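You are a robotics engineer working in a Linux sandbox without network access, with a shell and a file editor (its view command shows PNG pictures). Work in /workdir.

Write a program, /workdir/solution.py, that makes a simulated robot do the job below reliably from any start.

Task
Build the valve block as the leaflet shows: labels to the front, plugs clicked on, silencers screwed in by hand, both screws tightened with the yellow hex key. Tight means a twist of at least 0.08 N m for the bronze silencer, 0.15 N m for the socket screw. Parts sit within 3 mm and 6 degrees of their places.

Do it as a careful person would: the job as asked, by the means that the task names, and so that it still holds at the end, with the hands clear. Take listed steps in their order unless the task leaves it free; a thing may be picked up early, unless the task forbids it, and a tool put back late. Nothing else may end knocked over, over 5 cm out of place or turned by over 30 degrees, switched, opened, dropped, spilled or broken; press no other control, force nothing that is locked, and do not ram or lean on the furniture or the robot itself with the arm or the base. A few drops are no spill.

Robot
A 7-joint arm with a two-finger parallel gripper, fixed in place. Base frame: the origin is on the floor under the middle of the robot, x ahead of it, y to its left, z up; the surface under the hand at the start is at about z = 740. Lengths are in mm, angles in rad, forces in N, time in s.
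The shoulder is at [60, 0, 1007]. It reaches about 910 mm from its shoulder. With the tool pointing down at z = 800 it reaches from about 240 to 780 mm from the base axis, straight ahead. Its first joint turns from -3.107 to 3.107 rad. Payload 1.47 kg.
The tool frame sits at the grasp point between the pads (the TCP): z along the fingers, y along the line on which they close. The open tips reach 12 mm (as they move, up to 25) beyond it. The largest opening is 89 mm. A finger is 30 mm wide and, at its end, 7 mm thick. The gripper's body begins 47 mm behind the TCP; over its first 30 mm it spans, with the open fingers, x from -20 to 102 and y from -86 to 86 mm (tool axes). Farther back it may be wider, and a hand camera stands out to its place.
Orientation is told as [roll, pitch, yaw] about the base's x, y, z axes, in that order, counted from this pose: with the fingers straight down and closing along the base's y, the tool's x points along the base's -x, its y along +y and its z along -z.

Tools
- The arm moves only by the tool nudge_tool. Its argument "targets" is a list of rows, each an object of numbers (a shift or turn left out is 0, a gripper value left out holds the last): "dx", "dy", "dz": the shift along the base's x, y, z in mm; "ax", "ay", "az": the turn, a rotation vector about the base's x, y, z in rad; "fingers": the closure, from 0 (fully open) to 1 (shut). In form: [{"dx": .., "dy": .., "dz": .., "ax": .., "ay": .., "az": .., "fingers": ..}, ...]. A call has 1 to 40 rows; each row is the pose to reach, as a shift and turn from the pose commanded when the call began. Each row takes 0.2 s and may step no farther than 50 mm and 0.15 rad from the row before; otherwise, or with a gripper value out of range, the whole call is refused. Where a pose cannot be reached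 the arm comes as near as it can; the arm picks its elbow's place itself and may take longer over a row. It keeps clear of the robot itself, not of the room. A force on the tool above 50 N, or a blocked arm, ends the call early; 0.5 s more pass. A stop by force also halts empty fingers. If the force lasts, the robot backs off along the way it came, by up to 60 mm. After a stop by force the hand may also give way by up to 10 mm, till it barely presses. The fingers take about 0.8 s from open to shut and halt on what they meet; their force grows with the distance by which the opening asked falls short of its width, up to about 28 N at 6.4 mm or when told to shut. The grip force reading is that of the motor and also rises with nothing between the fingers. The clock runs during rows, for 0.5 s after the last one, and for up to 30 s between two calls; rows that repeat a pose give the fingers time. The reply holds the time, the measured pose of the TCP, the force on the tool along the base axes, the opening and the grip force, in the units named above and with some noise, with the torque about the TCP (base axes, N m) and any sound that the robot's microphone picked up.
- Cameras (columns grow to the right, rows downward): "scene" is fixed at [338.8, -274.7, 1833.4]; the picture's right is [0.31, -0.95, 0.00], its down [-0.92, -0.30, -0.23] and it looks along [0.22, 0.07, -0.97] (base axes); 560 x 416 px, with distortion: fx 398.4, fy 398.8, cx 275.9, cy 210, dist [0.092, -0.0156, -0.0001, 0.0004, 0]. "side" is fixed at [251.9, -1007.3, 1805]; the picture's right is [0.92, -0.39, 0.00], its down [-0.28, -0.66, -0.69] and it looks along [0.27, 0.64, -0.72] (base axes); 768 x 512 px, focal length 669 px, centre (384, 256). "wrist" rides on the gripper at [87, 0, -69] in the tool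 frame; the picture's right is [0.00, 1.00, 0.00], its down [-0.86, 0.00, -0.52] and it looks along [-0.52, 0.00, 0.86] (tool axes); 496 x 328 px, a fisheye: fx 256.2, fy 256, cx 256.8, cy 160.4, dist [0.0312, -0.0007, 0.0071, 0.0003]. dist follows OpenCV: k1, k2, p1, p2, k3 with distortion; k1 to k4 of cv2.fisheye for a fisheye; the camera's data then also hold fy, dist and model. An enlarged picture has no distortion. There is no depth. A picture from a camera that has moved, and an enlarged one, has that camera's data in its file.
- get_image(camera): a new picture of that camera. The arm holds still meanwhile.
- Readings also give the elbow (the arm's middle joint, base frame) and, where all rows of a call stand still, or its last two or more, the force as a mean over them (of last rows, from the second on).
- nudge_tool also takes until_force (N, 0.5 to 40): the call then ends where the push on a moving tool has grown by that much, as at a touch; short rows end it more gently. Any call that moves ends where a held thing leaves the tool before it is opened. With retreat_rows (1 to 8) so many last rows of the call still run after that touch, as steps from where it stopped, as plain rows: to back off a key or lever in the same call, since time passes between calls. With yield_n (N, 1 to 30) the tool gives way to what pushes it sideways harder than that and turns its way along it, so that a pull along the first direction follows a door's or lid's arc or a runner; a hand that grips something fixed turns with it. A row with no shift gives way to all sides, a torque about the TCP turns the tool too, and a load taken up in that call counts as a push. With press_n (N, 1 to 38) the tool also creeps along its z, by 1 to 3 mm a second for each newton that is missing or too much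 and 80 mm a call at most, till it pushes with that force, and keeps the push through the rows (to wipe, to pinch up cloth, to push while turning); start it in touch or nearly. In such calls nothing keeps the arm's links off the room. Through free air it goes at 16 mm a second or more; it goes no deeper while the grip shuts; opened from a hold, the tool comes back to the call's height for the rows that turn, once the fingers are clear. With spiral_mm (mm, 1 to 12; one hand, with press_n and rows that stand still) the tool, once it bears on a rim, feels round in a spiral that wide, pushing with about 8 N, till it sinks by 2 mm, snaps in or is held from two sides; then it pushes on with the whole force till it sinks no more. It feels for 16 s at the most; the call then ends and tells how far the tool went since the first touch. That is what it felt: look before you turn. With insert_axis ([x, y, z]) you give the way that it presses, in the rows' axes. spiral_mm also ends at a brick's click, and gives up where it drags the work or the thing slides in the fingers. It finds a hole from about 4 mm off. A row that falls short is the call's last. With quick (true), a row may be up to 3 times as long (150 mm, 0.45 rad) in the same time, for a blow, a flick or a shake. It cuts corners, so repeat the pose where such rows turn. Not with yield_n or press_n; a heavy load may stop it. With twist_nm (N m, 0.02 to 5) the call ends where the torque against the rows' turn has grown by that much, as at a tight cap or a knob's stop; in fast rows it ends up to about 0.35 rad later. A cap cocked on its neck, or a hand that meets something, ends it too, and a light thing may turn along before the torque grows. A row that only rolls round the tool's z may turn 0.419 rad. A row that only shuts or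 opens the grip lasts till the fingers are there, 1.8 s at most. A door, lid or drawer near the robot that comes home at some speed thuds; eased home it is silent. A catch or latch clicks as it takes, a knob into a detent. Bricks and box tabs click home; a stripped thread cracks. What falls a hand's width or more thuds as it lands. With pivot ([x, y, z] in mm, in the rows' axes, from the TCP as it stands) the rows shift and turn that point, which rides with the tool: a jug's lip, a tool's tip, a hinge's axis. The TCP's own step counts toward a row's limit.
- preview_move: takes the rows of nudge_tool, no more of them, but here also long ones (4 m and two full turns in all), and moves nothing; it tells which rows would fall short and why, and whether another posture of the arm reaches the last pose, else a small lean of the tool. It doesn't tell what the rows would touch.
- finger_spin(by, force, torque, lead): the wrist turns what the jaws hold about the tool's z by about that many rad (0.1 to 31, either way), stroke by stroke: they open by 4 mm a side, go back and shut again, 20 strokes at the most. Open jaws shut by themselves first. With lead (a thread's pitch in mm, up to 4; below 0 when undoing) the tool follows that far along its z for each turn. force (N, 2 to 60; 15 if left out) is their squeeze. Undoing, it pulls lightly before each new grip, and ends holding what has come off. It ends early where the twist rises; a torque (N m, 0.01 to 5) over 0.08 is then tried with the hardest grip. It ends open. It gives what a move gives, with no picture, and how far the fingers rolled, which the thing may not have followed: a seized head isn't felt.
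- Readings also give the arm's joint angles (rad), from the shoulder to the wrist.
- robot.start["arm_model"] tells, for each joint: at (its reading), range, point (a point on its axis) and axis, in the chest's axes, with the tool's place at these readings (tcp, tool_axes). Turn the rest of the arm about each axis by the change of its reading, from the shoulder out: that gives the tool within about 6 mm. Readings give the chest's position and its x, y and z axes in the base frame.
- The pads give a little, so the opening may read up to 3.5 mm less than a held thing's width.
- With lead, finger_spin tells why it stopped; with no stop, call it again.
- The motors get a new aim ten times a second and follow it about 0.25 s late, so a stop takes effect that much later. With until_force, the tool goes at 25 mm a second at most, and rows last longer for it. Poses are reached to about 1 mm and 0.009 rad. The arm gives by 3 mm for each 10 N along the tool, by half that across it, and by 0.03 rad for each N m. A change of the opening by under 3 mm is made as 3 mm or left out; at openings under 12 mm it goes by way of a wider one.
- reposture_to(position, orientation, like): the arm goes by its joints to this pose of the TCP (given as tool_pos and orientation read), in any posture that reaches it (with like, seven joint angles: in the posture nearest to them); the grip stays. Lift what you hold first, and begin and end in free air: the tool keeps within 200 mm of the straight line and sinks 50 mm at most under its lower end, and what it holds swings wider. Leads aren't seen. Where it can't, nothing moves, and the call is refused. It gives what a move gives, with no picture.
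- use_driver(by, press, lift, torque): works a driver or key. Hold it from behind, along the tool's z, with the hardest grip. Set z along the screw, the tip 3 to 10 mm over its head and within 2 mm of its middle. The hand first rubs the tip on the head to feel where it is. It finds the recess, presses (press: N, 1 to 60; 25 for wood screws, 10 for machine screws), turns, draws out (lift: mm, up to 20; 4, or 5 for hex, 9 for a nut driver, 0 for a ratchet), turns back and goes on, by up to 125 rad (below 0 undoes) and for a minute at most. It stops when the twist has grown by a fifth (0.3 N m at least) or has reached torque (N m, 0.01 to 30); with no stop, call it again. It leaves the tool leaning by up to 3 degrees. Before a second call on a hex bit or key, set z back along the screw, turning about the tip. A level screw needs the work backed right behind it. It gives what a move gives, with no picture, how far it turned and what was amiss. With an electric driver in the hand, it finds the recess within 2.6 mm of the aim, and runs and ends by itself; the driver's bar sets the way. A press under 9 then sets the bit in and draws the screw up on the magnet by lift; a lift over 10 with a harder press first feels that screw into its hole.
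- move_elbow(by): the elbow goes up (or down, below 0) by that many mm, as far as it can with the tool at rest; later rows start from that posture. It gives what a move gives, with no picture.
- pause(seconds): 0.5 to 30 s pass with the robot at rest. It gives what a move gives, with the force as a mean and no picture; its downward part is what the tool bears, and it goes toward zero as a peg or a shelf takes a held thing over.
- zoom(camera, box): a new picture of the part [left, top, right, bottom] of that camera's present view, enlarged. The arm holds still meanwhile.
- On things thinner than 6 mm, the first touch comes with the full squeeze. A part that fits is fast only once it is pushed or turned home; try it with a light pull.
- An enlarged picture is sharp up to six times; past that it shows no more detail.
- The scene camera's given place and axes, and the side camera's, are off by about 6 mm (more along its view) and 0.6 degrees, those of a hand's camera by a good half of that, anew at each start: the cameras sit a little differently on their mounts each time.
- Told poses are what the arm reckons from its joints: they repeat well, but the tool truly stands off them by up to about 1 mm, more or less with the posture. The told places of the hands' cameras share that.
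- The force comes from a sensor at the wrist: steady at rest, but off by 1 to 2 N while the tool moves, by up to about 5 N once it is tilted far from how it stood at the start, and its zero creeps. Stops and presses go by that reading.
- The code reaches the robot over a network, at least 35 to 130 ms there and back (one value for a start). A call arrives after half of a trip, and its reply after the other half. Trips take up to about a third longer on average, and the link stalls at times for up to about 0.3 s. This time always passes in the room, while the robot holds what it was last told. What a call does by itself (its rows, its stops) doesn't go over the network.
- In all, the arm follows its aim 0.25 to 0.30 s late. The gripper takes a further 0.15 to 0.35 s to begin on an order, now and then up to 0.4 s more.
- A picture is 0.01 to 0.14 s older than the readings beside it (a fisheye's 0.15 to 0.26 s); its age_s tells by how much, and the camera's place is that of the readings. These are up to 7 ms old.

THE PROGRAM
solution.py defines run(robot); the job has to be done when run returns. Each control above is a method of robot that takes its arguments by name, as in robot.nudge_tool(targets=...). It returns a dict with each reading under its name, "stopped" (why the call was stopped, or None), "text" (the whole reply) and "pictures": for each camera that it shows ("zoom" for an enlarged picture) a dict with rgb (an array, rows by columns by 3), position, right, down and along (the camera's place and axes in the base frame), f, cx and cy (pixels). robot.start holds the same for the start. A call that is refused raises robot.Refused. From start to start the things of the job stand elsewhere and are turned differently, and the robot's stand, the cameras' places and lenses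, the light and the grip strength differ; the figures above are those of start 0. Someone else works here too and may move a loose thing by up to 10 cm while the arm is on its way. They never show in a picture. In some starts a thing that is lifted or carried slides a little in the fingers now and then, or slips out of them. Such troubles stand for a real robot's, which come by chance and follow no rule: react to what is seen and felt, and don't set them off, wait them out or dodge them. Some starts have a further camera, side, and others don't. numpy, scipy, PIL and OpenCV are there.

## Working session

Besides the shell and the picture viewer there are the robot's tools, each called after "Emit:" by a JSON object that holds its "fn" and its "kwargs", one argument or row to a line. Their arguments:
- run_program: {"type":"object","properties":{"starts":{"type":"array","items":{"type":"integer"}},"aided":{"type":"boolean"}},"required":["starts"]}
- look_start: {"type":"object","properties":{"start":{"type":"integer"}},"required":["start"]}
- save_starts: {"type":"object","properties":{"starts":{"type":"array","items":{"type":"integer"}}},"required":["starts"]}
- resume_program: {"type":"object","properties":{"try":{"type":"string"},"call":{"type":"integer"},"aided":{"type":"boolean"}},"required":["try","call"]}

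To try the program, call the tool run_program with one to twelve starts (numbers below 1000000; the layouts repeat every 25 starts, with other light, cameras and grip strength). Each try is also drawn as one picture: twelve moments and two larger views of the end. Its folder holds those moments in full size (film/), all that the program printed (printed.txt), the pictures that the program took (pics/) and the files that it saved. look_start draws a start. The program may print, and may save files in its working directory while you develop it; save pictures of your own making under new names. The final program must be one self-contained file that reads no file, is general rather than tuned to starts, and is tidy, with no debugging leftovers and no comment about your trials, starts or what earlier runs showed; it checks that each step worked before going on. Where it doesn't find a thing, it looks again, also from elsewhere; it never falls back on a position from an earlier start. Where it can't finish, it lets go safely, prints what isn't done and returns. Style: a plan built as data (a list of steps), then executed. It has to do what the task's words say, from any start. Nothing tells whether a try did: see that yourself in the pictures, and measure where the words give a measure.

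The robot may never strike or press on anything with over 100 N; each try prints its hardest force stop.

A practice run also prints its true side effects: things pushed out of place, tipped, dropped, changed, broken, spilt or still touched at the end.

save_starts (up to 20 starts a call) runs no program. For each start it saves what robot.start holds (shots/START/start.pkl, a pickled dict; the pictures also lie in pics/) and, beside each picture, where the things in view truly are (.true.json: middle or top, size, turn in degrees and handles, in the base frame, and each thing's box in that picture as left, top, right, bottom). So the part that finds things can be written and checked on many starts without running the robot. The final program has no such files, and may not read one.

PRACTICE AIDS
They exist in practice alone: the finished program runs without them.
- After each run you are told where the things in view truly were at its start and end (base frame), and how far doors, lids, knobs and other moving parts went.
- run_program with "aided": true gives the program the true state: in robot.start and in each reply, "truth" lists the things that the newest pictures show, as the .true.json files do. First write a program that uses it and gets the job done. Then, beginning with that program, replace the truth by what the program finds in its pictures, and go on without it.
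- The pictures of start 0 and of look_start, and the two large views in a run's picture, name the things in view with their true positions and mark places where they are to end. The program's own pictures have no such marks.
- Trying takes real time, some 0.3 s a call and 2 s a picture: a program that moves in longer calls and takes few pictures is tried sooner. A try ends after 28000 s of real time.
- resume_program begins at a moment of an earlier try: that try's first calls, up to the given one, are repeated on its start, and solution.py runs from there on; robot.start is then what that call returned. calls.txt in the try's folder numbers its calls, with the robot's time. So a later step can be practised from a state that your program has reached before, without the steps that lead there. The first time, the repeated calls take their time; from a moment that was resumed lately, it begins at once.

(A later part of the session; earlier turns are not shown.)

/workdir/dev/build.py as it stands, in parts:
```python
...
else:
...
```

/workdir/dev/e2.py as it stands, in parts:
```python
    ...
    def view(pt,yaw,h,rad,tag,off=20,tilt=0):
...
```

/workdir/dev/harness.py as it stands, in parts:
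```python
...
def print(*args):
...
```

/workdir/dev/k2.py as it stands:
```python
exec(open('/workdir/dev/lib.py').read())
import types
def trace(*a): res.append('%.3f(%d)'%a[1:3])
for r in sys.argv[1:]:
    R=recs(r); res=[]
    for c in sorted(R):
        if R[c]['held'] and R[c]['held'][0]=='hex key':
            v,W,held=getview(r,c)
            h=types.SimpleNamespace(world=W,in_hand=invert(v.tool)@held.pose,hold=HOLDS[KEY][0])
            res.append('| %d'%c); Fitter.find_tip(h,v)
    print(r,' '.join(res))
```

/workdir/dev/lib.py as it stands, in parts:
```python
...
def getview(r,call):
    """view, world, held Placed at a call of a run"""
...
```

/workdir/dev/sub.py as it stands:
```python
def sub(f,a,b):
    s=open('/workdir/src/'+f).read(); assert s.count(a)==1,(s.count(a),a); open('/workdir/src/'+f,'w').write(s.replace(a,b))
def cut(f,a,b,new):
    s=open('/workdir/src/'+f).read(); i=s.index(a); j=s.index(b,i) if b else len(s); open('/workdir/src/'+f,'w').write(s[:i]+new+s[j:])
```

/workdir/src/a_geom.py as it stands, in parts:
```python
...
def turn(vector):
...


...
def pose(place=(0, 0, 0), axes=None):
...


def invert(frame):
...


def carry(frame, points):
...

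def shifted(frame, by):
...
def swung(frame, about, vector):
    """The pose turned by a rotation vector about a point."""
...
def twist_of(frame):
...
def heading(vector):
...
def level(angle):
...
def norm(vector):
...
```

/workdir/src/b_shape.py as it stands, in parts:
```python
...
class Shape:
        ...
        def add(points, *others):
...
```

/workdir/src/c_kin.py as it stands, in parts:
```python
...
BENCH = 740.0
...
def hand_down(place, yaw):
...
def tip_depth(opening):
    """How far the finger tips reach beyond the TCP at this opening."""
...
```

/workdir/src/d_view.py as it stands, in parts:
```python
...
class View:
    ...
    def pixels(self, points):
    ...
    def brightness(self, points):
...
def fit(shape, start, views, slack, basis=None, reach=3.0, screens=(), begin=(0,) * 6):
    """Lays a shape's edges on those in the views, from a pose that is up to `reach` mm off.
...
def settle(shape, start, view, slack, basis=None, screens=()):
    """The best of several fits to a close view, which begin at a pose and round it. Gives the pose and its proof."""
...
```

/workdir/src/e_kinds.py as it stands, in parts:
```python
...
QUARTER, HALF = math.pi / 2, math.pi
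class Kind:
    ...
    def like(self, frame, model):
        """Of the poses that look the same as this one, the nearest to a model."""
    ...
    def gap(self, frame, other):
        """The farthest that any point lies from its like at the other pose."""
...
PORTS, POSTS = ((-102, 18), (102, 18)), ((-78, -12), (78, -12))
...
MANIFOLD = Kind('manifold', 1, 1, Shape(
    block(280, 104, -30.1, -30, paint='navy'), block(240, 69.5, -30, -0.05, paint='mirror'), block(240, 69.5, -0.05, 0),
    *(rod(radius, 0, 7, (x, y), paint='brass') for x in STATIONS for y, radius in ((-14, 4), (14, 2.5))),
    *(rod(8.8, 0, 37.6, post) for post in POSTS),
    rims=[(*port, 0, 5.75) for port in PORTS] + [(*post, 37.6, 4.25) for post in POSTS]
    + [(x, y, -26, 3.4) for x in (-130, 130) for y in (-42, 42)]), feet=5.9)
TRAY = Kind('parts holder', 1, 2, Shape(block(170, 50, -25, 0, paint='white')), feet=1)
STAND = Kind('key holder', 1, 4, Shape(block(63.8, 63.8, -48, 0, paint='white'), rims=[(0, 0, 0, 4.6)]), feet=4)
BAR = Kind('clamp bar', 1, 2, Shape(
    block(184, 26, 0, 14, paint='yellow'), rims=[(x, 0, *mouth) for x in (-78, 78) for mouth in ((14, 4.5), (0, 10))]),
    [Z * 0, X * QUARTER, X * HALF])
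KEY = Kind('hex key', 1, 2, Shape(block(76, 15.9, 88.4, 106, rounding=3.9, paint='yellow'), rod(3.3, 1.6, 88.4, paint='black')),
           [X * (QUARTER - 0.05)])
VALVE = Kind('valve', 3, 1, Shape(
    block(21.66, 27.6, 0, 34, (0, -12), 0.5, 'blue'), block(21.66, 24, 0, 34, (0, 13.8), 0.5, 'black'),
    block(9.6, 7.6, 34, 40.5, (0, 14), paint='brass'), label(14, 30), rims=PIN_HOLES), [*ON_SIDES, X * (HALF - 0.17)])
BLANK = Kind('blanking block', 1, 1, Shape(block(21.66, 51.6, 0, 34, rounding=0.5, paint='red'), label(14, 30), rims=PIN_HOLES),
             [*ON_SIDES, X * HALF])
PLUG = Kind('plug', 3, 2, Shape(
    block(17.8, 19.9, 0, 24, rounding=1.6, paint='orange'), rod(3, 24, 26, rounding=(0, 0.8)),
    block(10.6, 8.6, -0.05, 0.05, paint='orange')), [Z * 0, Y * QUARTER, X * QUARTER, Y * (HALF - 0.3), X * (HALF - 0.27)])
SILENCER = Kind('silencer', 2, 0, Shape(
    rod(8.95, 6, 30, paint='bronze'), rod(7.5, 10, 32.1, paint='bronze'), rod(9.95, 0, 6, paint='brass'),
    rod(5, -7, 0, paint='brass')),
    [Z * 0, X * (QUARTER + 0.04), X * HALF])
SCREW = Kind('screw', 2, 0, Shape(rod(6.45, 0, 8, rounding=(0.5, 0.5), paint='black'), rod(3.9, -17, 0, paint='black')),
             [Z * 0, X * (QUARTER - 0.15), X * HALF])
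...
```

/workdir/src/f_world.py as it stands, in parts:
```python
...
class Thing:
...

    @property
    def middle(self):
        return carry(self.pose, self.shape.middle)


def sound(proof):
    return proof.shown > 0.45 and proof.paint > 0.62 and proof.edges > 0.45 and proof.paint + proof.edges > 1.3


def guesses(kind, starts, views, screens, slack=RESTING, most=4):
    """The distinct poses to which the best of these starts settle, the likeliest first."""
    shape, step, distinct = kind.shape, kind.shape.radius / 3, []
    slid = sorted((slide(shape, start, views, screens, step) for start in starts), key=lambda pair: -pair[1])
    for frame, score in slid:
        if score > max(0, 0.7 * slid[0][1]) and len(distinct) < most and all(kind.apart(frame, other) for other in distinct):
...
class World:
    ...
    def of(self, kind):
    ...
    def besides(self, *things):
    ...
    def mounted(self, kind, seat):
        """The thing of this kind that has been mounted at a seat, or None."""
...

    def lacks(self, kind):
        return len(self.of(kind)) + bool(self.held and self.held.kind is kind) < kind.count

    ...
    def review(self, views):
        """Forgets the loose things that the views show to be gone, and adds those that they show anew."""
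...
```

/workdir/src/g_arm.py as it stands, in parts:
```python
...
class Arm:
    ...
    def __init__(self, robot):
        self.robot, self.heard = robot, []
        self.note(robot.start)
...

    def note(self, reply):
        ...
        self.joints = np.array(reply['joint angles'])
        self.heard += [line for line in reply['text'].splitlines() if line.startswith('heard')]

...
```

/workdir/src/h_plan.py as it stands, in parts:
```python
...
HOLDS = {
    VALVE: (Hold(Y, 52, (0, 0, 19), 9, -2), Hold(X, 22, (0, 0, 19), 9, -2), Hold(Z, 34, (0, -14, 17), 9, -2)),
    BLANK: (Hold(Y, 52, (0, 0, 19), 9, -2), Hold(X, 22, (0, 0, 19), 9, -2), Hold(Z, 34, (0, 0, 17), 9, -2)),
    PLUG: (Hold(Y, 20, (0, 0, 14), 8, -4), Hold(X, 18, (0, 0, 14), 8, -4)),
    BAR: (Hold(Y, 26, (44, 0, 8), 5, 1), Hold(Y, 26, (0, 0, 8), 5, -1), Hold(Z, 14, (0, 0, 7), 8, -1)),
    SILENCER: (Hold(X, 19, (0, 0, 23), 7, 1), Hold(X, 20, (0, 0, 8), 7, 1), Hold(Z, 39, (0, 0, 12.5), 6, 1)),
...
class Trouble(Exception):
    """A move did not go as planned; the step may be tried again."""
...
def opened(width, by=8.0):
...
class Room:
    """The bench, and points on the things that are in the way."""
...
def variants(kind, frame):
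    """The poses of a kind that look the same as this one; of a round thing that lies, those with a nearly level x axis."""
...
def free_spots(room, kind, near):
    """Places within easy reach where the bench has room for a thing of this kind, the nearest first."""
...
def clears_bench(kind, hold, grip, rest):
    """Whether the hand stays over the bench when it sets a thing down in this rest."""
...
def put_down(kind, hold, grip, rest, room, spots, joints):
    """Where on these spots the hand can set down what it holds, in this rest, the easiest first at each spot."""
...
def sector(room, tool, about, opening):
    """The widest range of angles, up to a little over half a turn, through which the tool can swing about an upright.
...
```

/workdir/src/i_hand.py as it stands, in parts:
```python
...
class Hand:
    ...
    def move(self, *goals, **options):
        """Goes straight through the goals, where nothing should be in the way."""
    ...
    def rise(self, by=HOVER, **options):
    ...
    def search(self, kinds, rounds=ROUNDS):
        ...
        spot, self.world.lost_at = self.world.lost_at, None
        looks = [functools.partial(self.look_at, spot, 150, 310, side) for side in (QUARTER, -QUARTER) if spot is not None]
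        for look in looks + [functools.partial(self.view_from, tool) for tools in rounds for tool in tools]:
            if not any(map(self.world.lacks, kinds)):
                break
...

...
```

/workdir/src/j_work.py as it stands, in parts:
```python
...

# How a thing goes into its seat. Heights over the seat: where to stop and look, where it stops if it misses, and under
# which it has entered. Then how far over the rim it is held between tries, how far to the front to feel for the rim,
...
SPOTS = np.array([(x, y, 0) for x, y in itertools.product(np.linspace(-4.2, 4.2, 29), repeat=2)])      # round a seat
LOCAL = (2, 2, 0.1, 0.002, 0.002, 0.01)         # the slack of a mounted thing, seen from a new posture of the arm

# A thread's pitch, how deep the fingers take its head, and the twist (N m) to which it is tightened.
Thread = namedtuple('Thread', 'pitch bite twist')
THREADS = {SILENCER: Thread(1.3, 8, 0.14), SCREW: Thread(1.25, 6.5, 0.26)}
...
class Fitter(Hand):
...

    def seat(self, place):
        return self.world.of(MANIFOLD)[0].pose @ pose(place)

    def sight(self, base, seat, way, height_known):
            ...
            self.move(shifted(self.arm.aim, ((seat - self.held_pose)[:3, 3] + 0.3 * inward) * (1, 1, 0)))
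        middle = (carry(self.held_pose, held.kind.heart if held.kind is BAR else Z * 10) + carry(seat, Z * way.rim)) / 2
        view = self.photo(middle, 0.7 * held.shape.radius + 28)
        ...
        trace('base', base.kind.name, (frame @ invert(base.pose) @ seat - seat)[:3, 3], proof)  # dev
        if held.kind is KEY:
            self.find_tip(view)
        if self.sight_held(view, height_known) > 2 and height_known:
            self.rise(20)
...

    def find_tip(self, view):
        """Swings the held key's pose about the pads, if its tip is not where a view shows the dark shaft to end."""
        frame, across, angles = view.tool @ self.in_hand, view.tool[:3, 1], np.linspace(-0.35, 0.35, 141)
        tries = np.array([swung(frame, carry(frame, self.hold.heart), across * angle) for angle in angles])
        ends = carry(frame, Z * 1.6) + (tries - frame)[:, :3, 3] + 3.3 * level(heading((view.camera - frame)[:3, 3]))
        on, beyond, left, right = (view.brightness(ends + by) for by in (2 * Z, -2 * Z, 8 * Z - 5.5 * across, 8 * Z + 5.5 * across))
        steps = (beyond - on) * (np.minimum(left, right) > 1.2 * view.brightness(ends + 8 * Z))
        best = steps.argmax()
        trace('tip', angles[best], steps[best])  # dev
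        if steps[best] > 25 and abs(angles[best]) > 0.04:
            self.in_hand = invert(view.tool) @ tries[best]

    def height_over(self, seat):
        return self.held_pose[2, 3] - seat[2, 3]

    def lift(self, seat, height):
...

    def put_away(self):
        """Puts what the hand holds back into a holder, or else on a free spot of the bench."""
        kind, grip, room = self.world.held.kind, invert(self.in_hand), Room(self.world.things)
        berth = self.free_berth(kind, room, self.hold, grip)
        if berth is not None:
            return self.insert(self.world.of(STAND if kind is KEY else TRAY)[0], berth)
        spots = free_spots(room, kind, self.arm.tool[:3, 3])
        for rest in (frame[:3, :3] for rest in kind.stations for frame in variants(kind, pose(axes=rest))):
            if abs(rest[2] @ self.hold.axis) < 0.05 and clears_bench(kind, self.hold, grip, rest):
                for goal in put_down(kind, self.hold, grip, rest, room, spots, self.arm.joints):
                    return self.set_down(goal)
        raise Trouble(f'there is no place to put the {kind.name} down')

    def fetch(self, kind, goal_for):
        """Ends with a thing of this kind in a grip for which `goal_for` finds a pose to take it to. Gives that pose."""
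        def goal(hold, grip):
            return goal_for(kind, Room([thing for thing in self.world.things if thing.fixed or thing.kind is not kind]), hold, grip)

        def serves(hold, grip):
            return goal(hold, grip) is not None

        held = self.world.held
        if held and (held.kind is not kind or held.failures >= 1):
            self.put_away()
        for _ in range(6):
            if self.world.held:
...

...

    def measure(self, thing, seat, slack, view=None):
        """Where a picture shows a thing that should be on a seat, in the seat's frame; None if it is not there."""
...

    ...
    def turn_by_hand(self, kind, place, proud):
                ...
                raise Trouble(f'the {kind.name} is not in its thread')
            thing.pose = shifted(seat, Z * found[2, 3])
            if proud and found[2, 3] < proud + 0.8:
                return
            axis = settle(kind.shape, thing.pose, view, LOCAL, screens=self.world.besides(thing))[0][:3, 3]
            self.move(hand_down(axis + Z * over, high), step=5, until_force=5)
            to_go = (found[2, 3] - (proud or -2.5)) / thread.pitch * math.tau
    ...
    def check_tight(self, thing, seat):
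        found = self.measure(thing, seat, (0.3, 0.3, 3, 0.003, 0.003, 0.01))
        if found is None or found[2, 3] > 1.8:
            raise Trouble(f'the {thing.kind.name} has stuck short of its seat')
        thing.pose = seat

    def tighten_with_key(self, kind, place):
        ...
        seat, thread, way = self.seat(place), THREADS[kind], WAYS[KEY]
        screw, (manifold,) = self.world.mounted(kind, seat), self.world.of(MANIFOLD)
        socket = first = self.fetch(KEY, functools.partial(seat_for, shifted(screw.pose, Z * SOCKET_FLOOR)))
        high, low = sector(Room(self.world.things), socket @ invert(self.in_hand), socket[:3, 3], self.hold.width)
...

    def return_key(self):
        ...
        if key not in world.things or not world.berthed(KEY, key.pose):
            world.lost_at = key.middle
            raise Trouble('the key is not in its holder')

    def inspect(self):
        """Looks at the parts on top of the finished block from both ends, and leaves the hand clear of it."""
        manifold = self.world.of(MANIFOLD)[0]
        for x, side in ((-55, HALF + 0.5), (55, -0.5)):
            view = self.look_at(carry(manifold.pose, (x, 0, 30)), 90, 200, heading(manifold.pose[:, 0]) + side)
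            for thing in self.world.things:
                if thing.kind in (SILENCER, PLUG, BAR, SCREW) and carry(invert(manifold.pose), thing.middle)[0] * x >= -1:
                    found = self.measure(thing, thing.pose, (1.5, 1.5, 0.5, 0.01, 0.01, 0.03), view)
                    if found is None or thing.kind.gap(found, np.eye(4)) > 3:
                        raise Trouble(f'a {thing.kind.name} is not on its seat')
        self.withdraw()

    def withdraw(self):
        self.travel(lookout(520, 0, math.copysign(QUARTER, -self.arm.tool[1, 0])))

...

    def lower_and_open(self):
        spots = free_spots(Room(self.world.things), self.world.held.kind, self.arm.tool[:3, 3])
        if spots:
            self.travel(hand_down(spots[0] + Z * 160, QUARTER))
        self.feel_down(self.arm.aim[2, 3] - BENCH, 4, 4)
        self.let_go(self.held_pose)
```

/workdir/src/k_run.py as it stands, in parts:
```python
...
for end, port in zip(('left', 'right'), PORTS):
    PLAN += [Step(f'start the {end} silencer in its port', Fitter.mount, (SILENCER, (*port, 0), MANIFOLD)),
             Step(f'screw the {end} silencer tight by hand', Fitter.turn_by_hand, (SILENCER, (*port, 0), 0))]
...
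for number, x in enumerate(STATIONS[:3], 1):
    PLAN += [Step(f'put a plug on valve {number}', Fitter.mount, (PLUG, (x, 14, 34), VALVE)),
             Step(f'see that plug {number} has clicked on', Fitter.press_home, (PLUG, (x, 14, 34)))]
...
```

View /workdir/view/a.png

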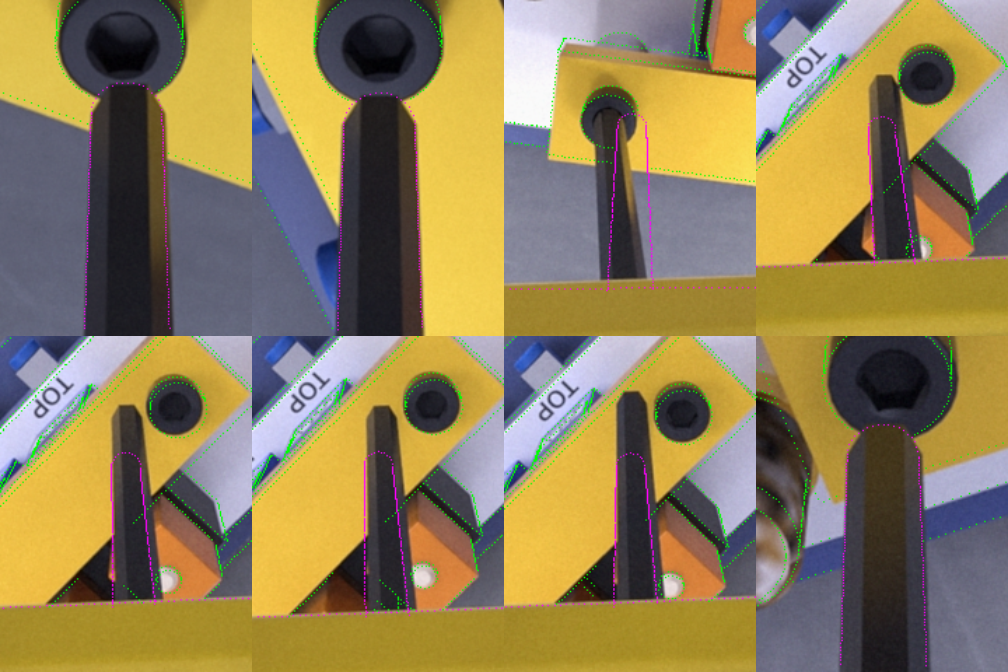

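```bash
cd /workdir && cat > /tmp/e1.py <<'EOF'
exec(open('/workdir/dev/sub.py').read())
cut('j_work.py','    def find_tip(self, view):','    def height_over','''    def find_tip(self, view):
        """Swings the held key's pose about the pads if a view shows its dark shaft to end elsewhere. Tells whether so."""
        frame, across = view.tool @ self.in_hand, view.tool[:3, 1]
        angles = np.linspace(-0.35, 0.35, 141)
        tries = np.array([swung(frame, carry(frame, self.hold.heart), across * angle) for angle in angles])
        ends = tries[:, :3, 3] + 1.6 * Z + 3.3 * level(heading((view.camera - frame)[:3, 3]))
        darkest = np.min([view.brightness(ends + across * aside) for aside in (-2, 0, 2)], axis=0)
        end = np.argmax(darkest > np.median(darkest[:20]) + 45)
        trace('tip', angles[end], darkest[end + 3 - 141] - darkest[end - 3])  # dev
        if end > 3 and abs(angles[end]) > 0.045:
            self.in_hand = invert(view.tool) @ tries[end]
            return True
        return False

''')
sub('j_work.py','''        if held.kind is KEY:
            self.find_tip(view)
        if self.sight_held(view, height_known) > 2 and height_known:''','''        swivelled = held.kind is KEY and self.find_tip(view)
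        if self.sight_held(view, height_known) > 2 and height_known or swivelled:''')
EOF
python3 /tmp/e1.py && python3 dev/k2.py 025_start103 025_start109 024_start10 024_start9 023_start2 022_start1
```

```text
025_start103 | 543 0.005(125) | 550 0.000(112) | 561 -0.015(121) | 570 -0.020(107) | 579 -0.010(110) | 592 -0.005(121) | 601 -0.170(37) | 606 -0.350(46) | 613 0.005(92) | 624 -0.350(-128) | 637 0.095(90) | 646 0.100(111) | 655 0.105(116) | 664 -0.350(-134) | 675 0.110(104) | 684 0.105(92) | 693 0.150(111) | 702 0.145(110) | 711 0.125(107) | 720 -0.350(-129) | 731 -0.350(-60) | 735 -0.350(8)
025_start109 | 555 -0.005(117) | 562 0.000(121) | 572 0.015(149) | 578 -0.015(139) | 586 0.000(145) | 600 0.000(142) | 620 0.000(-37) | 624 0.000(121) | 631 0.000(112) | 645 0.000(8) | 649 -0.005(103) | 655 -0.005(114) | 686 0.000(131) | 733 0.000(131) | 761 0.150(82) | 764 0.080(134) | 768 0.040(116)
024_start10 | 555 0.000(132) | 562 0.000(132) | 571 -0.005(127) | 583 0.000(135) | 594 0.000(128) | 623 0.130(63) | 627 -0.005(110) | 634 -0.005(125) | 646 -0.005(120) | 689 0.005(127) | 698 0.000(125) | 709 -0.035(95) | 716 -0.065(102) | 725 -0.070(120) | 736 0.080(123) | 745 0.170(119) | 749 0.240(114) | 756 0.240(111) | 764 0.230(117) | 772 0.220(108) | 780 0.215(111) | 788 0.200(113) | 796 0.190(111) | 800 0.200(84) | 805 0.165(78) | 810 0.145(77) | 815 0.230(86) | 819 0.200(83) | 824 0.170(81) | 829 0.125(75) | 834 0.205(95)
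024_start9 
023_start2 | 552 -0.005(113) | 561 0.005(112) | 574 0.005(129) | 583 -0.005(125) | 595 -0.015(119) | 608 0.000(109) | 615 0.005(134) | 627 0.005(129) | 639 -0.005(118) | 650 0.005(114) | 660 -0.005(125) | 668 0.005(107) | 681 -0.005(121) | 694 0.005(124) | 707 0.005(110) | 720 0.005(140) | 733 0.005(128) | 746 0.005(122) | 759 0.005(130) | 772 0.005(135) | 785 -0.015(118) | 796 0.005(128) | 809 0.005(109) | 822 0.005(137) | 832 -0.005(121) | 840 0.005(130) | 850 0.005(129) | 858 0.005(131) | 871 0.005(135) | 880 0.000(107) | 893 0.005(124) | 905 -0.020(106) | 914 0.000(125) | 922 0.000(124) | 935 0.000(136) | 943 0.005(124) | 951 0.005(140)
022_start1 | 570 0.135(82) | 576 0.080(98) | 586 0.095(77) | 594 0.095(81) | 614 0.100(82) | 760 -0.020(0) | 763 -0.020(33) | 769 0.085(96) | 815 0.085(70) | 936 0.080(74) | 995 0.130(87) | 998 -0.015(34) | 1002 0.035(113)
```

```bash
cd /workdir && cat > /tmp/k5.py <<'EOF'
exec(open('/workdir/dev/lib.py').read())
for r,c in [('025_start103',624),('025_start103',664),('025_start103',637)]:
    v,W,held=getview(r,c); frame=held.pose; across=v.tool[:3,1]
    angles = np.linspace(-0.35, 0.35, 141)
    tries = np.array([swung(frame, carry(frame, HOLDS[KEY][0].heart), across * angle) for angle in angles])
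    ends = tries[:, :3, 3] + 1.6 * Z + 3.3 * level(heading((v.camera - frame)[:3, 3]))
    print(np.min([v.brightness(ends + across * aside) for aside in (-2, 0, 2)], axis=0).astype(int)[::2]); print(v.pixels(ends)[::35].round())
EOF
python3 /tmp/k5.py
```

```text
[202 149 104 109 108 107 110 111 111 109 109 113 107 107 112 112 110 108 108 111 111 109 114 113 115 114 113 112 116 113 115 117 115 118 120 121 123 122 127
 130 130 134 133 133 135 158 226 228 228 226 227 227 228 227 216 212 218 210 220 217 226 234 235 237 237 236 238 237 240 240 240]
[[232. 350.]
 [232. 296.]
 [232. 244.]
 [231. 193.]
 [230. 143.]]
[176 106 109 112 109 109 111 109 112 109 112 112 113 111 113 113 114 111 113 112 114 114 113 112 114 114 112 111 114 115 115 115 116 116 116 118 120 122 121
 124 123 124 126 122 123 129 136 215 231 230 231 230 230 231 226 221 223 216 225 218 213 231 237 238 237 240 239 240 241 243 243]
[[229. 352.]
 [229. 298.]
 [229. 246.]
 [229. 195.]
 [228. 144.]]
[107 108 105 107 107 104 107 106 111 109 105 106 106 106 105 105 107 108 107 104 108 107 108 109 110 109 111 112 113 111 113 115 114 117 117 119 121 123 123
 128 129 128 132 132 141 216 222 221 221 223 222 222 222 219 216 219 217 217 211 215 228 228 230 230 231 232 232 233 234 230 199]
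[[232. 351.]
 [232. 297.]
 [232. 245.]
 [231. 194.]
 [230. 143.]]
```

```bash
cd /workdir && cat > /tmp/e1.py <<'EOF'
exec(open('/workdir/dev/sub.py').read())
cut('j_work.py','        end = np.argmax(darkest > np','''            self.in_hand = invert(view.tool) @ tries[end]''','''        dark = darkest < np.percentile(darkest, 10) + 50
        end = np.argmax(dark[:-1] & ~dark[1:])
        trace('tip', angles[end], darkest[end + 3 - 141] - darkest[end - 3])  # dev
        if dark[:end].sum() > 10 and abs(angles[end]) > 0.045:
''')
EOF
python3 /tmp/e1.py && python3 dev/k2.py 025_start103 025_start109 024_start10 024_start0 024_start3; sed -n '/def find_tip/,/def height_over/p' src/j_work.py
```

```text
025_start103 | 543 0.000(126) | 550 -0.005(113) | 561 -0.020(121) | 570 -0.025(107) | 579 -0.015(108) | 592 -0.010(119) | 601 -0.170(37) | 606 0.205(112) | 613 0.000(93) | 624 0.100(94) | 637 0.090(89) | 646 0.095(116) | 655 0.100(119) | 664 0.110(108) | 675 0.105(102) | 684 0.105(92) | 693 0.145(117) | 702 0.140(116) | 711 0.120(114) | 720 0.150(105) | 731 0.165(104) | 735 0.175(60)
025_start109 | 555 -0.010(118) | 562 -0.005(120) | 572 0.010(151) | 578 -0.020(139) | 586 -0.005(145) | 600 -0.005(142) | 620 0.130(60) | 624 -0.005(122) | 631 -0.005(111) | 645 -0.005(36) | 649 -0.010(100) | 655 -0.010(114) | 686 -0.005(133) | 733 -0.005(130) | 761 0.145(77) | 764 0.075(134) | 768 0.035(114)
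024_start10 | 555 -0.005(129) | 562 -0.005(132) | 571 -0.005(127) | 583 -0.005(137) | 594 -0.005(129) | 623 0.130(63) | 627 -0.010(106) | 634 -0.005(125) | 646 -0.010(120) | 689 0.000(128) | 698 -0.005(127) | 709 -0.040(95) | 716 -0.070(99) | 725 -0.070(120) | 736 0.075(121) | 745 0.165(125) | 749 0.240(114) | 756 0.235(110) | 764 0.225(115) | 772 0.215(110) | 780 0.210(113) | 788 0.195(110) | 796 0.185(111) | 800 0.195(81) | 805 0.165(78) | 810 0.140(74) | 815 0.225(82) | 819 0.195(76) | 824 0.165(78) | 829 0.120(65) | 834 0.200(95)
024_start0 
024_start3 
    def find_tip(self, view):
        """Swings the held key's pose about the pads if a view shows its dark shaft to end elsewhere. Tells whether so."""
        frame, across = view.tool @ self.in_hand, view.tool[:3, 1]
        angles = np.linspace(-0.35, 0.35, 141)
        tries = np.array([swung(frame, carry(frame, self.hold.heart), across * angle) for angle in angles])
        ends = tries[:, :3, 3] + 1.6 * Z + 3.3 * level(heading((view.camera - frame)[:3, 3]))
        darkest = np.min([view.brightness(ends + across * aside) for aside in (-2, 0, 2)], axis=0)
        dark = darkest < np.percentile(darkest, 10) + 50
        end = np.argmax(dark[:-1] & ~dark[1:])
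        trace('tip', angles[end], darkest[end + 3 - 141] - darkest[end - 3])  # dev
        if dark[:end].sum() > 10 and abs(angles[end]) > 0.045:
            self.in_hand = invert(view.tool) @ tries[end]
            return True
        return False

    def height_over(self, seat):
```

```bash
cd /workdir && grep -h ">> heard" runs/02[45]*/log.txt | cut -c13- | sort | uniq -c | sort -rn | head; grep -h "measured" runs/02[45]*/log.txt | sed 's/.*measured //' | awk '{print}' | grep -o "^[a-z ]*\[[^]]*\]\|P(.*" | paste - - | awk '{print}' | sort | awk 'NR%4==0' | head -50
```

```text
     15 >> heard: snap
      1 >> heard: thud
blanking block [-0.27 -0.9  -0.01]	P(a1813 s1.00 p1.00 e0.99 m405)
clamp bar [-0.24  0.15  0.  ]	P(a4306 s1.00 p0.99 e1.00 m953)
clamp bar [0.08 0.08 0.02]	P(a4310 s1.00 p0.98 e0.99 m933)
plug [ 0.27  3.41 -0.01]	P(a589 s1.00 p0.99 e0.82 m141)
plug [-0.16  0.52  0.  ]	P(a656 s1.00 p0.98 e0.70 m110)
plug [-0.76 -0.26  0.01]	P(a591 s1.00 p0.99 e0.80 m138)
plug [0.18 0.22 0.01]	P(a589 s1.00 p0.99 e0.81 m139)
plug [0.33 0.29 0.03]	P(a592 s1.00 p0.99 e0.74 m120)
screw [ 0.07 -0.12  0.  ]	P(a180 s1.00 p0.64 e0.93 m72)
screw [ 0.27  0.12 -0.01]	P(a172 s1.00 p0.64 e0.93 m70)
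screw [ 0.74 -0.39  0.01]	P(a199 s1.00 p0.81 e0.90 m74)
screw [-0.22  0.2   0.02]	P(a173 s1.00 p0.72 e0.92 m71)
screw [-0.34 -0.13  0.01]	P(a199 s1.00 p0.83 e0.89 m76)
screw [-0.42 -0.18  0.01]	P(a183 s1.00 p0.79 e0.95 m79)
screw [-0.72 -0.66  0.02]	P(a186 s1.00 p0.88 e0.97 m84)
screw [0.4  0.02 0.02]	P(a199 s1.00 p0.89 e0.88 m76)
silencer [ 0.05 -0.66 -0.06]	P(a558 s1.00 p0.83 e0.94 m265)
silencer [ 0.13  0.13 -0.  ]	P(a559 s1.00 p0.82 e0.93 m264)
silencer [ 0.33 -0.22 -0.01]	P(a564 s1.00 p0.82 e0.95 m269)
silencer [ 0.48 -0.39  0.01]	P(a563 s1.00 p0.86 e0.89 m243)
silencer [-0.03 -0.23 -0.  ]	P(a560 s1.00 p0.84 e0.95 m274)
silencer [-0.14 -0.28  0.01]	P(a557 s1.00 p0.85 e0.96 m283)
silencer [-0.17 -0.45  0.01]	P(a559 s1.00 p0.83 e0.96 m280)
silencer [-0.28 -0.2   0.01]	P(a563 s1.00 p0.83 e0.95 m270)
silencer [-0.54 -0.11  0.01]	P(a559 s1.00 p0.84 e0.96 m280)
silencer [-0.7  -0.31 -0.  ]	P(a565 s1.00 p0.80 e0.92 m254)
silencer [0.08 0.07 0.  ]	P(a560 s1.00 p0.81 e0.92 m257)
silencer [0.54 0.07 0.01]	P(a569 s1.00 p0.85 e0.94 m264)
valve [ 0.24 -0.15  0.  ]	P(a2035 s1.00 p1.00 e0.97 m706)
valve [-0.15  0.17  0.  ]	P(a2004 s1.00 p1.00 e0.95 m637)
valve [-0.31  0.25  0.02]	P(a1993 s1.00 p1.00 e0.94 m606)
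valve [0.03 0.16 0.01]	P(a1991 s1.00 p1.00 e0.93 m625)
```

```bash
cd /workdir && cat > /tmp/e2.py <<'EOF'
exec(open('/workdir/dev/sub.py').read())
cut('j_work.py','# How a thing goes into its seat.','SPOTS = ','''# How a thing goes into its seat. The kind that the seat is on. Heights over the seat: where to stop and look, where it
# stops if it misses, and under which it has entered. Then how far over the rim it is held between tries, how far to
# the front to feel for the rim, from how far off it enters, and the push home.
Way = namedtuple('Way', 'base hover rim entry clear aside catch push')
WAYS = {
    SILENCER: Way(MANIFOLD, 32, 7, 5.6, 3, -5, 1.0, 0),
    VALVE: Way(MANIFOLD, 44, 8, 4, 3, 3.5, 0.9, 8),
    BLANK: Way(MANIFOLD, 44, 8, 4, 3, 3.5, 0.9, 8),
    PLUG: Way(VALVE, 30, 7.1, 3.5, 3, 3.5, 0.6, 25),
    BAR: Way(MANIFOLD, 34, 4.7, 2.4, 3, 4, 1.0, 6),
    SCREW: Way(BAR, 34, 17, 10, 3, 0, 1.8, 0),
    KEY: Way(MANIFOLD, 18, 4.8, 1.6, 7, 4.5, 0.85, 0),
}
INTO_STAND = Way(STAND, 58, 44, 30, 3, 0, 1.3, 0)
''')
sub('j_work.py','''LOCAL = (2, 2, 0.1, 0.002, 0.002, 0.01)         # the slack of a mounted thing, seen from a new posture of the arm
''','''LOCAL = (2, 2, 0.1, 0.002, 0.002, 0.01)         # the slack of a mounted thing, seen from a new posture of the arm
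ASTRAY = (1, 1, 0.5, 0.01, 0.01, 0.03)          # of one that may lie beside its seat
PROUD = (0.3, 0.3, 3, 0.003, 0.003, 0.01)       # and of one that may stand over it
''')
cut('j_work.py','    def seat(self, place):','        middle = (carry(self.held_pose','''    @property
    def manifold(self):
        return self.world.of(MANIFOLD)[0]

    def seat(self, place):
        return self.manifold.pose @ pose(place)

    def sight(self, base, seat, way, height_known):
        """From one picture, corrects the held thing's pose, and gives the seat as it lies on its base."""
        held = self.world.held
        if held.kind is KEY:        # its black tip shows only against the bar or beside the holder's hole
            aside = 14 * self.arm.tool[:3, 1] if way is INTO_STAND else 0.3 * (self.seat((0, POSTS[0][1], 0)) - seat)[:3, 3]
            self.move(shifted(self.arm.aim, ((seat - self.held_pose)[:3, 3] + aside) * (1, 1, 0)))
''')
sub('j_work.py','''        swivelled = held.kind is KEY''','''        if not base.fixed and not sound(proof._replace(shown=1)):
            self.rise(20)
            self.world.lose(base)
            raise Trouble(f'the {base.kind.name} is not where it was')
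        swivelled = held.kind is KEY''')
cut('j_work.py','    def put_away(self):','    def fetch(','''    def put_away(self):
        """Puts what the hand holds back into a holder, or else on a free spot of the bench."""
        if self.world.lost_at is not None:
            self.search([TRAY, STAND])
        kind, grip, room = self.world.held.kind, invert(self.in_hand), Room(self.world.things)
        berth = self.free_berth(kind, room, self.hold, grip) if self.world.held.failures < 2 else None
        self.world.held.failures += 0.5
        if berth is not None:
            return self.insert(self.world.of(STAND if kind is KEY else TRAY)[0], berth)
        spots = free_spots(room, kind, self.arm.tool[:3, 3])
        for rest in (frame[:3, :3] for rest in kind.stations for frame in variants(kind, pose(axes=rest))):
            if abs(rest[2] @ self.hold.axis) < 0.05 and clears_bench(kind, self.hold, grip, rest):
                for goal in put_down(kind, self.hold, grip, rest, room, spots, self.arm.joints):
                    return self.set_down(goal)
        return self.lower_and_open()

    def lower_and_open(self):
        """Lowers the held thing onto a free spot of the bench and lets it lie there as it will."""
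        spots = free_spots(Room(self.world.things), self.world.held.kind, self.arm.tool[:3, 3])
        if spots:
            self.travel(hand_down(spots[0] + Z * 160, math.copysign(QUARTER, -self.arm.tool[1, 0])))
        self.feel_down(self.arm.aim[2, 3] - BENCH, 4, 4)
        self.world.lose(self.let_go(self.held_pose))

''')
cut('j_work.py','    def measure(self','        thing.pose = shifted(seat, Z * found[2, 3])','''    def measure(self, thing, seat, slack, view):
        """Where a view shows a thing that should be on a seat, in the seat's frame; None if it is not there."""
        manifold, screens = self.manifold, self.world.besides(thing)
        seen = fit(manifold.shape, manifold.pose, [view], LOCAL, pose(seat[:3, 3]), 2.5, self.world.besides(manifold))
        drift = seen @ invert(manifold.pose)
        if norm((drift @ seat - seat)[:3, 3]) > 1.5:
            drift = np.eye(4)
        frame, proof = settle(thing.shape, drift @ thing.pose, view, slack, screens=screens)
        found = invert(drift @ seat) @ thing.kind.like(frame, seat)
        trace('measured', thing.kind.name, (drift @ seat - seat)[:3, 3], twist_of(found), proof)  # dev
        return found if min(proof.paint, proof.edges) > 0.5 and proof.paint + proof.edges > 1.25 else None

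    def find_on(self, thing, seat, slack, within):
        """A thing's pose in its seat's frame, if it is seen within some mm of it, from here or from either end."""
        radius, along = thing.shape.radius + 22, heading(self.manifold.pose[:, 0])
        looks = [functools.partial(self.look_at, thing.middle, radius, 110 + radius, along + side) for side in (0.7, HALF - 0.7)]
        for look in [functools.partial(self.photo, thing.middle, radius), *looks]:
            found = self.measure(thing, seat, slack, look())
            if found is not None and thing.kind.gap(found, np.eye(4)) < within:
                return found
        return None

    def mount(self, kind, place):
        """Puts a part on its seat, pushes it home or starts its thread, and checks that it is there. Gives the part."""
        world, way, nominal = self.world, WAYS[kind], self.seat(place)
        if world.mounted(kind, nominal):
            return world.mounted(kind, nominal)
        seat = self.fetch(kind, functools.partial(seat_for, nominal))
        base = min((thing for thing in world.of(way.base) if thing.fixed), key=lambda thing: norm((thing.pose - seat)[:3, 3]))
        world.held.failures += 0.5
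        self.arm.snapped = False
        self.approach(base, seat, way)
        seen = self.enter(base, seat, way)
        if way.push:
            self.feel_down(way.push / 2 + 4, way.push, 0.8)
        height = self.height_over(seat)
        trace('home', height, self.arm.snapped)  # dev
        if kind in THREADS:
            high, low = sector(Room(world.things), seat @ invert(self.in_hand), seat[:3, 3], opened(self.hold.width))
            self.move(shifted(self.arm.aim, Z * -1.2))
            gone, _ = self.wind(seen[:3, 3], min(high - low, 3.0), THREADS[kind].twist, 0.14)
            height -= gone * THREADS[kind].pitch / math.tau
        thing = self.let_go(shifted(nominal, Z * height * (kind in THREADS)), 40)
        thing.clicked = kind is PLUG and self.arm.snapped
        if not thing.clicked and self.find_on(thing, thing.pose, ASTRAY, 2.8) is None:
            world.lose(thing)
            raise Trouble(f'the {kind.name} is not on its seat')
        thing.fixed = True
        return thing

    def press_home(self, kind, place):
        """Presses on a plug with the shut fingers if it has not been heard to click."""
        seat, plug, top = self.seat(place), self.mount(kind, place), kind.shape.hull[:, 2].max()
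        if not plug.clicked:
            self.arm.snapped = False
            self.travel(hand_down(carry(seat, Z * (top + tip_depth(0) + 8)), heading(seat[:, 0]) + HALF), 0)
            self.feel_down(30, 28, 1)
            self.rise()
            plug.clicked = self.arm.snapped
            trace('pressed', plug.clicked)  # dev
            if not plug.clicked and self.find_on(plug, seat, PROUD, 1.0) is None:
                raise Trouble(f'the {kind.name} has not clicked on')

    def turn_by_hand(self, kind, place, proud):
        """Turns a threaded part with the fingers: till it is tight, or only till it stands `proud` mm over its seat."""
        seat, thread, hold = self.seat(place), THREADS[kind], HOLDS[kind][0]
        thing, opening = self.mount(kind, place), opened(hold.width)
        over = kind.shape.hull[:, 2].max() - thread.bite + tip_depth(hold.width)
        room = Room(self.world.besides(thing))
        high, low = sector(room, hand_down(seat[:3, 3] + Z * (over + proud), 0), seat[:3, 3], opening)
        for _ in range(4):
            above = hand_down(thing.pose[:3, 3] + Z * (over + 25), high)
            self.travel(above, opening)
            found = self.find_on(thing, seat, PROUD, 12)
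            if found is None:
                self.world.lose(thing)
                raise Trouble(f'the {kind.name} is not in its thread')
''')
sub('j_work.py','''            axis = settle(kind.shape, thing.pose, view, LOCAL, screens=self.world.besides(thing))[0][:3, 3]
''','''            self.travel(above)
            axis = settle(kind.shape, thing.pose, self.photo(thing.middle, 40), LOCAL, screens=self.world.besides(thing))[0][:3, 3]
''')
sub('j_work.py','''        found = self.measure(thing, seat, (0.3, 0.3, 3, 0.003, 0.003, 0.01))
        if found is None or found[2, 3] > 1.8:
''','''        if self.find_on(thing, seat, PROUD, 1.9) is None:
''')
sub('j_work.py','''        screw, (manifold,) = self.world.mounted(kind, seat), self.world.of(MANIFOLD)
''','''        screw, manifold = self.world.mounted(kind, seat), self.manifold
''')
cut('j_work.py','    def inspect(self):','    def withdraw(','''    def inspect(self):
        """Looks at the parts on top of the finished block from both ends, and leaves the hand clear of it."""
        frame = self.manifold.pose
        for x, side in ((-55, HALF + 0.5), (55, -0.5)):
            self.look_at(carry(frame, (x, 0, 30)), 90, 200, heading(frame[:, 0]) + side)
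            for thing in self.world.things:
                if thing.kind in (SILENCER, PLUG, BAR, SCREW) and carry(invert(frame), thing.middle)[0] * x >= -1:
                    if self.find_on(thing, thing.pose, ASTRAY, 3) is None:
                        raise Trouble(f'a {thing.kind.name} is not on its seat')
        self.withdraw()

''')
cut('j_work.py','''
    def lower_and_open(self):
        spots = free_spots(Room(self.world.things), self.world.held.kind, self.arm.tool[:3, 3])
        if spots:
            self.travel(hand_down(spots[0] + Z * 160, QUARTER))''',None,'\n\n')
sub('j_work.py','''            self.world.lost_at = key.middle
''','''            world.lost_at = key.middle
''') if 0 else None
sub('f_world.py','''    def lacks(self, kind):''','''    def lose(self, thing):
        """Forgets a thing that is not where it was thought to be."""
        self.things, self.lost_at = self.besides(thing), np.r_[thing.middle[:2], BENCH]

    def lacks(self, kind):''')
sub('g_arm.py','self.robot, self.heard = robot, []','self.robot, self.snapped = robot, False')
sub('g_arm.py',"self.heard += [line for line in reply['text'].splitlines() if line.startswith('heard')]","self.snapped |= any(line.startswith('heard') and 'snap' in line for line in reply['text'].splitlines())")
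s=open('/workdir/src/k_run.py').read()
s=s.replace(', MANIFOLD))','))').replace(', VALVE))','))').replace(', BAR))','))')
open('/workdir/src/k_run.py','w').write(s)
EOF
python3 /tmp/e2.py && head -20 src/k_run.py && tail -22 src/j_work.py && grep -h "^.\{12\}base " runs/02[345]*/log.txt | grep "holder" | cut -c1-120 | tail -20
```

```text
# ---------------------------------------------------------------- the job

Step = namedtuple('Step', 'words skill details')
PLAN = [Step('find the parts', Fitter.look_round, ())]
for end, port in zip(('left', 'right'), PORTS):
    PLAN += [Step(f'start the {end} silencer in its port', Fitter.mount, (SILENCER, (*port, 0))),
             Step(f'screw the {end} silencer tight by hand', Fitter.turn_by_hand, (SILENCER, (*port, 0), 0))]
for number, x in enumerate(STATIONS[:3], 1):
    PLAN += [Step(f'put a valve on station {number}', Fitter.mount, (VALVE, (x, 0, 0)))]
PLAN += [Step('put the blanking block on station 4', Fitter.mount, (BLANK, (STATIONS[3], 0, 0)))]
for number, x in enumerate(STATIONS[:3], 1):
    PLAN += [Step(f'put a plug on valve {number}', Fitter.mount, (PLUG, (x, 14, 34))),
             Step(f'see that plug {number} has clicked on', Fitter.press_home, (PLUG, (x, 14, 34)))]
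PLAN += [Step('lay the clamp bar on its posts', Fitter.mount, (BAR, (0, -12, 34)))]
for end, post in zip(('left', 'right'), POSTS):
    PLAN += [Step(f'start the {end} screw in its post', Fitter.mount, (SCREW, (*post, 48))),
             Step(f'run the {end} screw down', Fitter.turn_by_hand, (SCREW, (*post, 48), 1.0))]
for end, post in zip(('left', 'right'), POSTS):
    PLAN += [Step(f'tighten the {end} screw with the key', Fitter.tighten_with_key, (SCREW, (*post, 48)))]
PLAN += [Step('put the key back', Fitter.return_key, ()), Step('check the finished block', Fitter.inspect, ())]
        frame = self.manifold.pose
        for x, side in ((-55, HALF + 0.5), (55, -0.5)):
            self.look_at(carry(frame, (x, 0, 30)), 90, 200, heading(frame[:, 0]) + side)
            for thing in self.world.things:
                if thing.kind in (SILENCER, PLUG, BAR, SCREW) and carry(invert(frame), thing.middle)[0] * x >= -1:
                    if self.find_on(thing, thing.pose, ASTRAY, 3) is None:
                        raise Trouble(f'a {thing.kind.name} is not on its seat')
        self.withdraw()

    def withdraw(self):
        self.travel(lookout(520, 0, math.copysign(QUARTER, -self.arm.tool[1, 0])))

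    def leave(self):
        """Puts down what the hand holds, as well as can be, and takes the hand away."""
        for action in (self.put_away, self.lower_and_open, self.withdraw):
            try:
                if self.world.held or action == self.withdraw:
                    action()
            except (Trouble, self.arm.robot.Refused):
                pass


 578  684.0 base parts holder [-0.33  0.07  0.01] P(a2595 s0.36 p0.97 e0.99 m372)
 582  688.3 base parts holder [-0.26  0.31  0.04] P(a1900 s0.27 p0.99 e0.98 m305)
 766  888.2 base parts holder [-0.7   0.13 -0.05] P(a2528 s0.35 p0.99 e0.99 m366)
 770  892.5 base parts holder [ 0.08 -0.52  0.01] P(a1947 s0.28 p0.99 e0.98 m309)
 796 1352.1 base key holder [ 0.33  0.11 -0.  ] P(a4850 s1.00 p0.96 e0.89 m778)
 800 1358.5 base key holder [0.15 0.28 0.  ] P(a4782 s1.00 p0.99 e0.89 m798)
 805 1366.3 base key holder [ 0.25  0.06 -0.  ] P(a4843 s1.00 p0.99 e0.88 m801)
 810 1373.7 base key holder [-0.17  0.18 -0.  ] P(a4864 s1.00 p0.99 e0.86 m781)
 815 1381.7 base key holder [ 0.48  0.32 -0.  ] P(a4796 s1.00 p0.97 e0.87 m770)
 819 1388.6 base key holder [ 0.16 -0.01 -0.01] P(a4779 s1.00 p0.98 e0.87 m778)
 824 1396.3 base key holder [ 0.27 -0.01 -0.  ] P(a4871 s1.00 p0.97 e0.87 m775)
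 829 1403.9 base key holder [-0.02  0.18 -0.  ] P(a4915 s1.00 p0.98 e0.86 m783)
 834 1412.5 base key holder [ 0.1   0.09 -0.  ] P(a4837 s1.00 p0.98 e0.86 m775)
 731 1353.5 base key holder [-0.15 -0.01 -0.  ] P(a4747 s1.00 p0.95 e0.90 m770)
 735 1357.3 base key holder [0.2  0.15 0.  ] P(a4748 s1.00 p0.95 e0.88 m753)
 469  845.7 base parts holder [-0.42  0.36 -0.01] P(a2529 s0.29 p0.97 e0.93 m342)
 472  849.1 base parts holder [-0.01 -0.25 -0.01] P(a2339 s0.28 p0.97 e0.90 m322)
 476  853.6 base parts holder [-0.07 -0.34 -0.  ] P(a2256 s0.27 p0.98 e0.92 m319)
 764 1272.0 base key holder [ 0.37 -0.28 -0.  ] P(a5088 s1.00 p0.99 e0.95 m892)
 768 1275.6 base key holder [ 0.27 -0.11  0.  ] P(a5078 s1.00 p1.00 e0.93 m875)
```

```bash
cd /workdir && cat > /tmp/e3.py <<'EOF'
exec(open('/workdir/dev/sub.py').read())
cut('i_hand.py','''        looks = [functools.partial(self.look_at, spot, 150, 310, side) for side''','''            if not any(map(self.world.lacks, kinds)):''','''        looks = [functools.partial(self.view_from, tool) for tools in rounds for tool in tools]
        if spot is not None:
            self.world.review([self.look_at(spot, 150, 310, QUARTER)])
            looks.insert(0, functools.partial(self.look_at, spot, 150, 310, -QUARTER))
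        for look in looks:
''')
sub('j_work.py','if self.world.held.failures < 2 else None','if self.world.held.failures < 3 else None')
EOF
python3 /tmp/e3.py
cat > dev/x2.py <<'EOF'

import random
DROPS=('silencer','screw'); _approach=Fitter.approach; _dropped=set(); _rnd=random.Random()
def approach(self, base, seat, way):
    held=self.world.held; key=(held.kind.name, *seat[:2,3].round(-1))
    if held.kind.name in DROPS and key not in _dropped and base.fixed:
        _dropped.add(key); _rnd.seed(int(seat[0,3]*100))
        goal=shifted(seat,Z*way.hover)@invert(self.in_hand); share=_rnd.uniform(0.1,0.7)
        place=self.arm.aim[:3,3]*(1-share)+goal[:3,3]*share; place[2]=max(self.arm.aim[2,3],goal[2,3])+_rnd.uniform(0,20)
        self.travel(pose(place,turn(level(_rnd.uniform(0,7))*0.15)@self.arm.aim[:3,:3]))
        self.world.held=None; self.arm.grip(opened(self.hold.width)); self.arm.rest(); self.world.lost_at=np.r_[place[:2],BENCH]
        raise Trouble('DROPPED on purpose at %s'%place.round())
    return _approach(self,base,seat,way)
Fitter.approach=approach
EOF
python3 dev/build.py skip=2,4,5,6,7,8,9,10,11,12,13,14,17 last=19 exp=dev/x2.py
```

```text
Traceback (most recent call last):
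  File "/workdir/dev/build.py", line 13, in <module>
    open(a.get('out','/workdir/solution.py'),'w').write(s); compile(s,'s','exec'); print(len(s.splitlines()),'lines')
                                                            ~~~~~~~^^^^^^^^^^^^^^
  File "s", line 1795
    if proud and found[2, 3] < proud + 0.8:
IndentationError: unexpected indent
```

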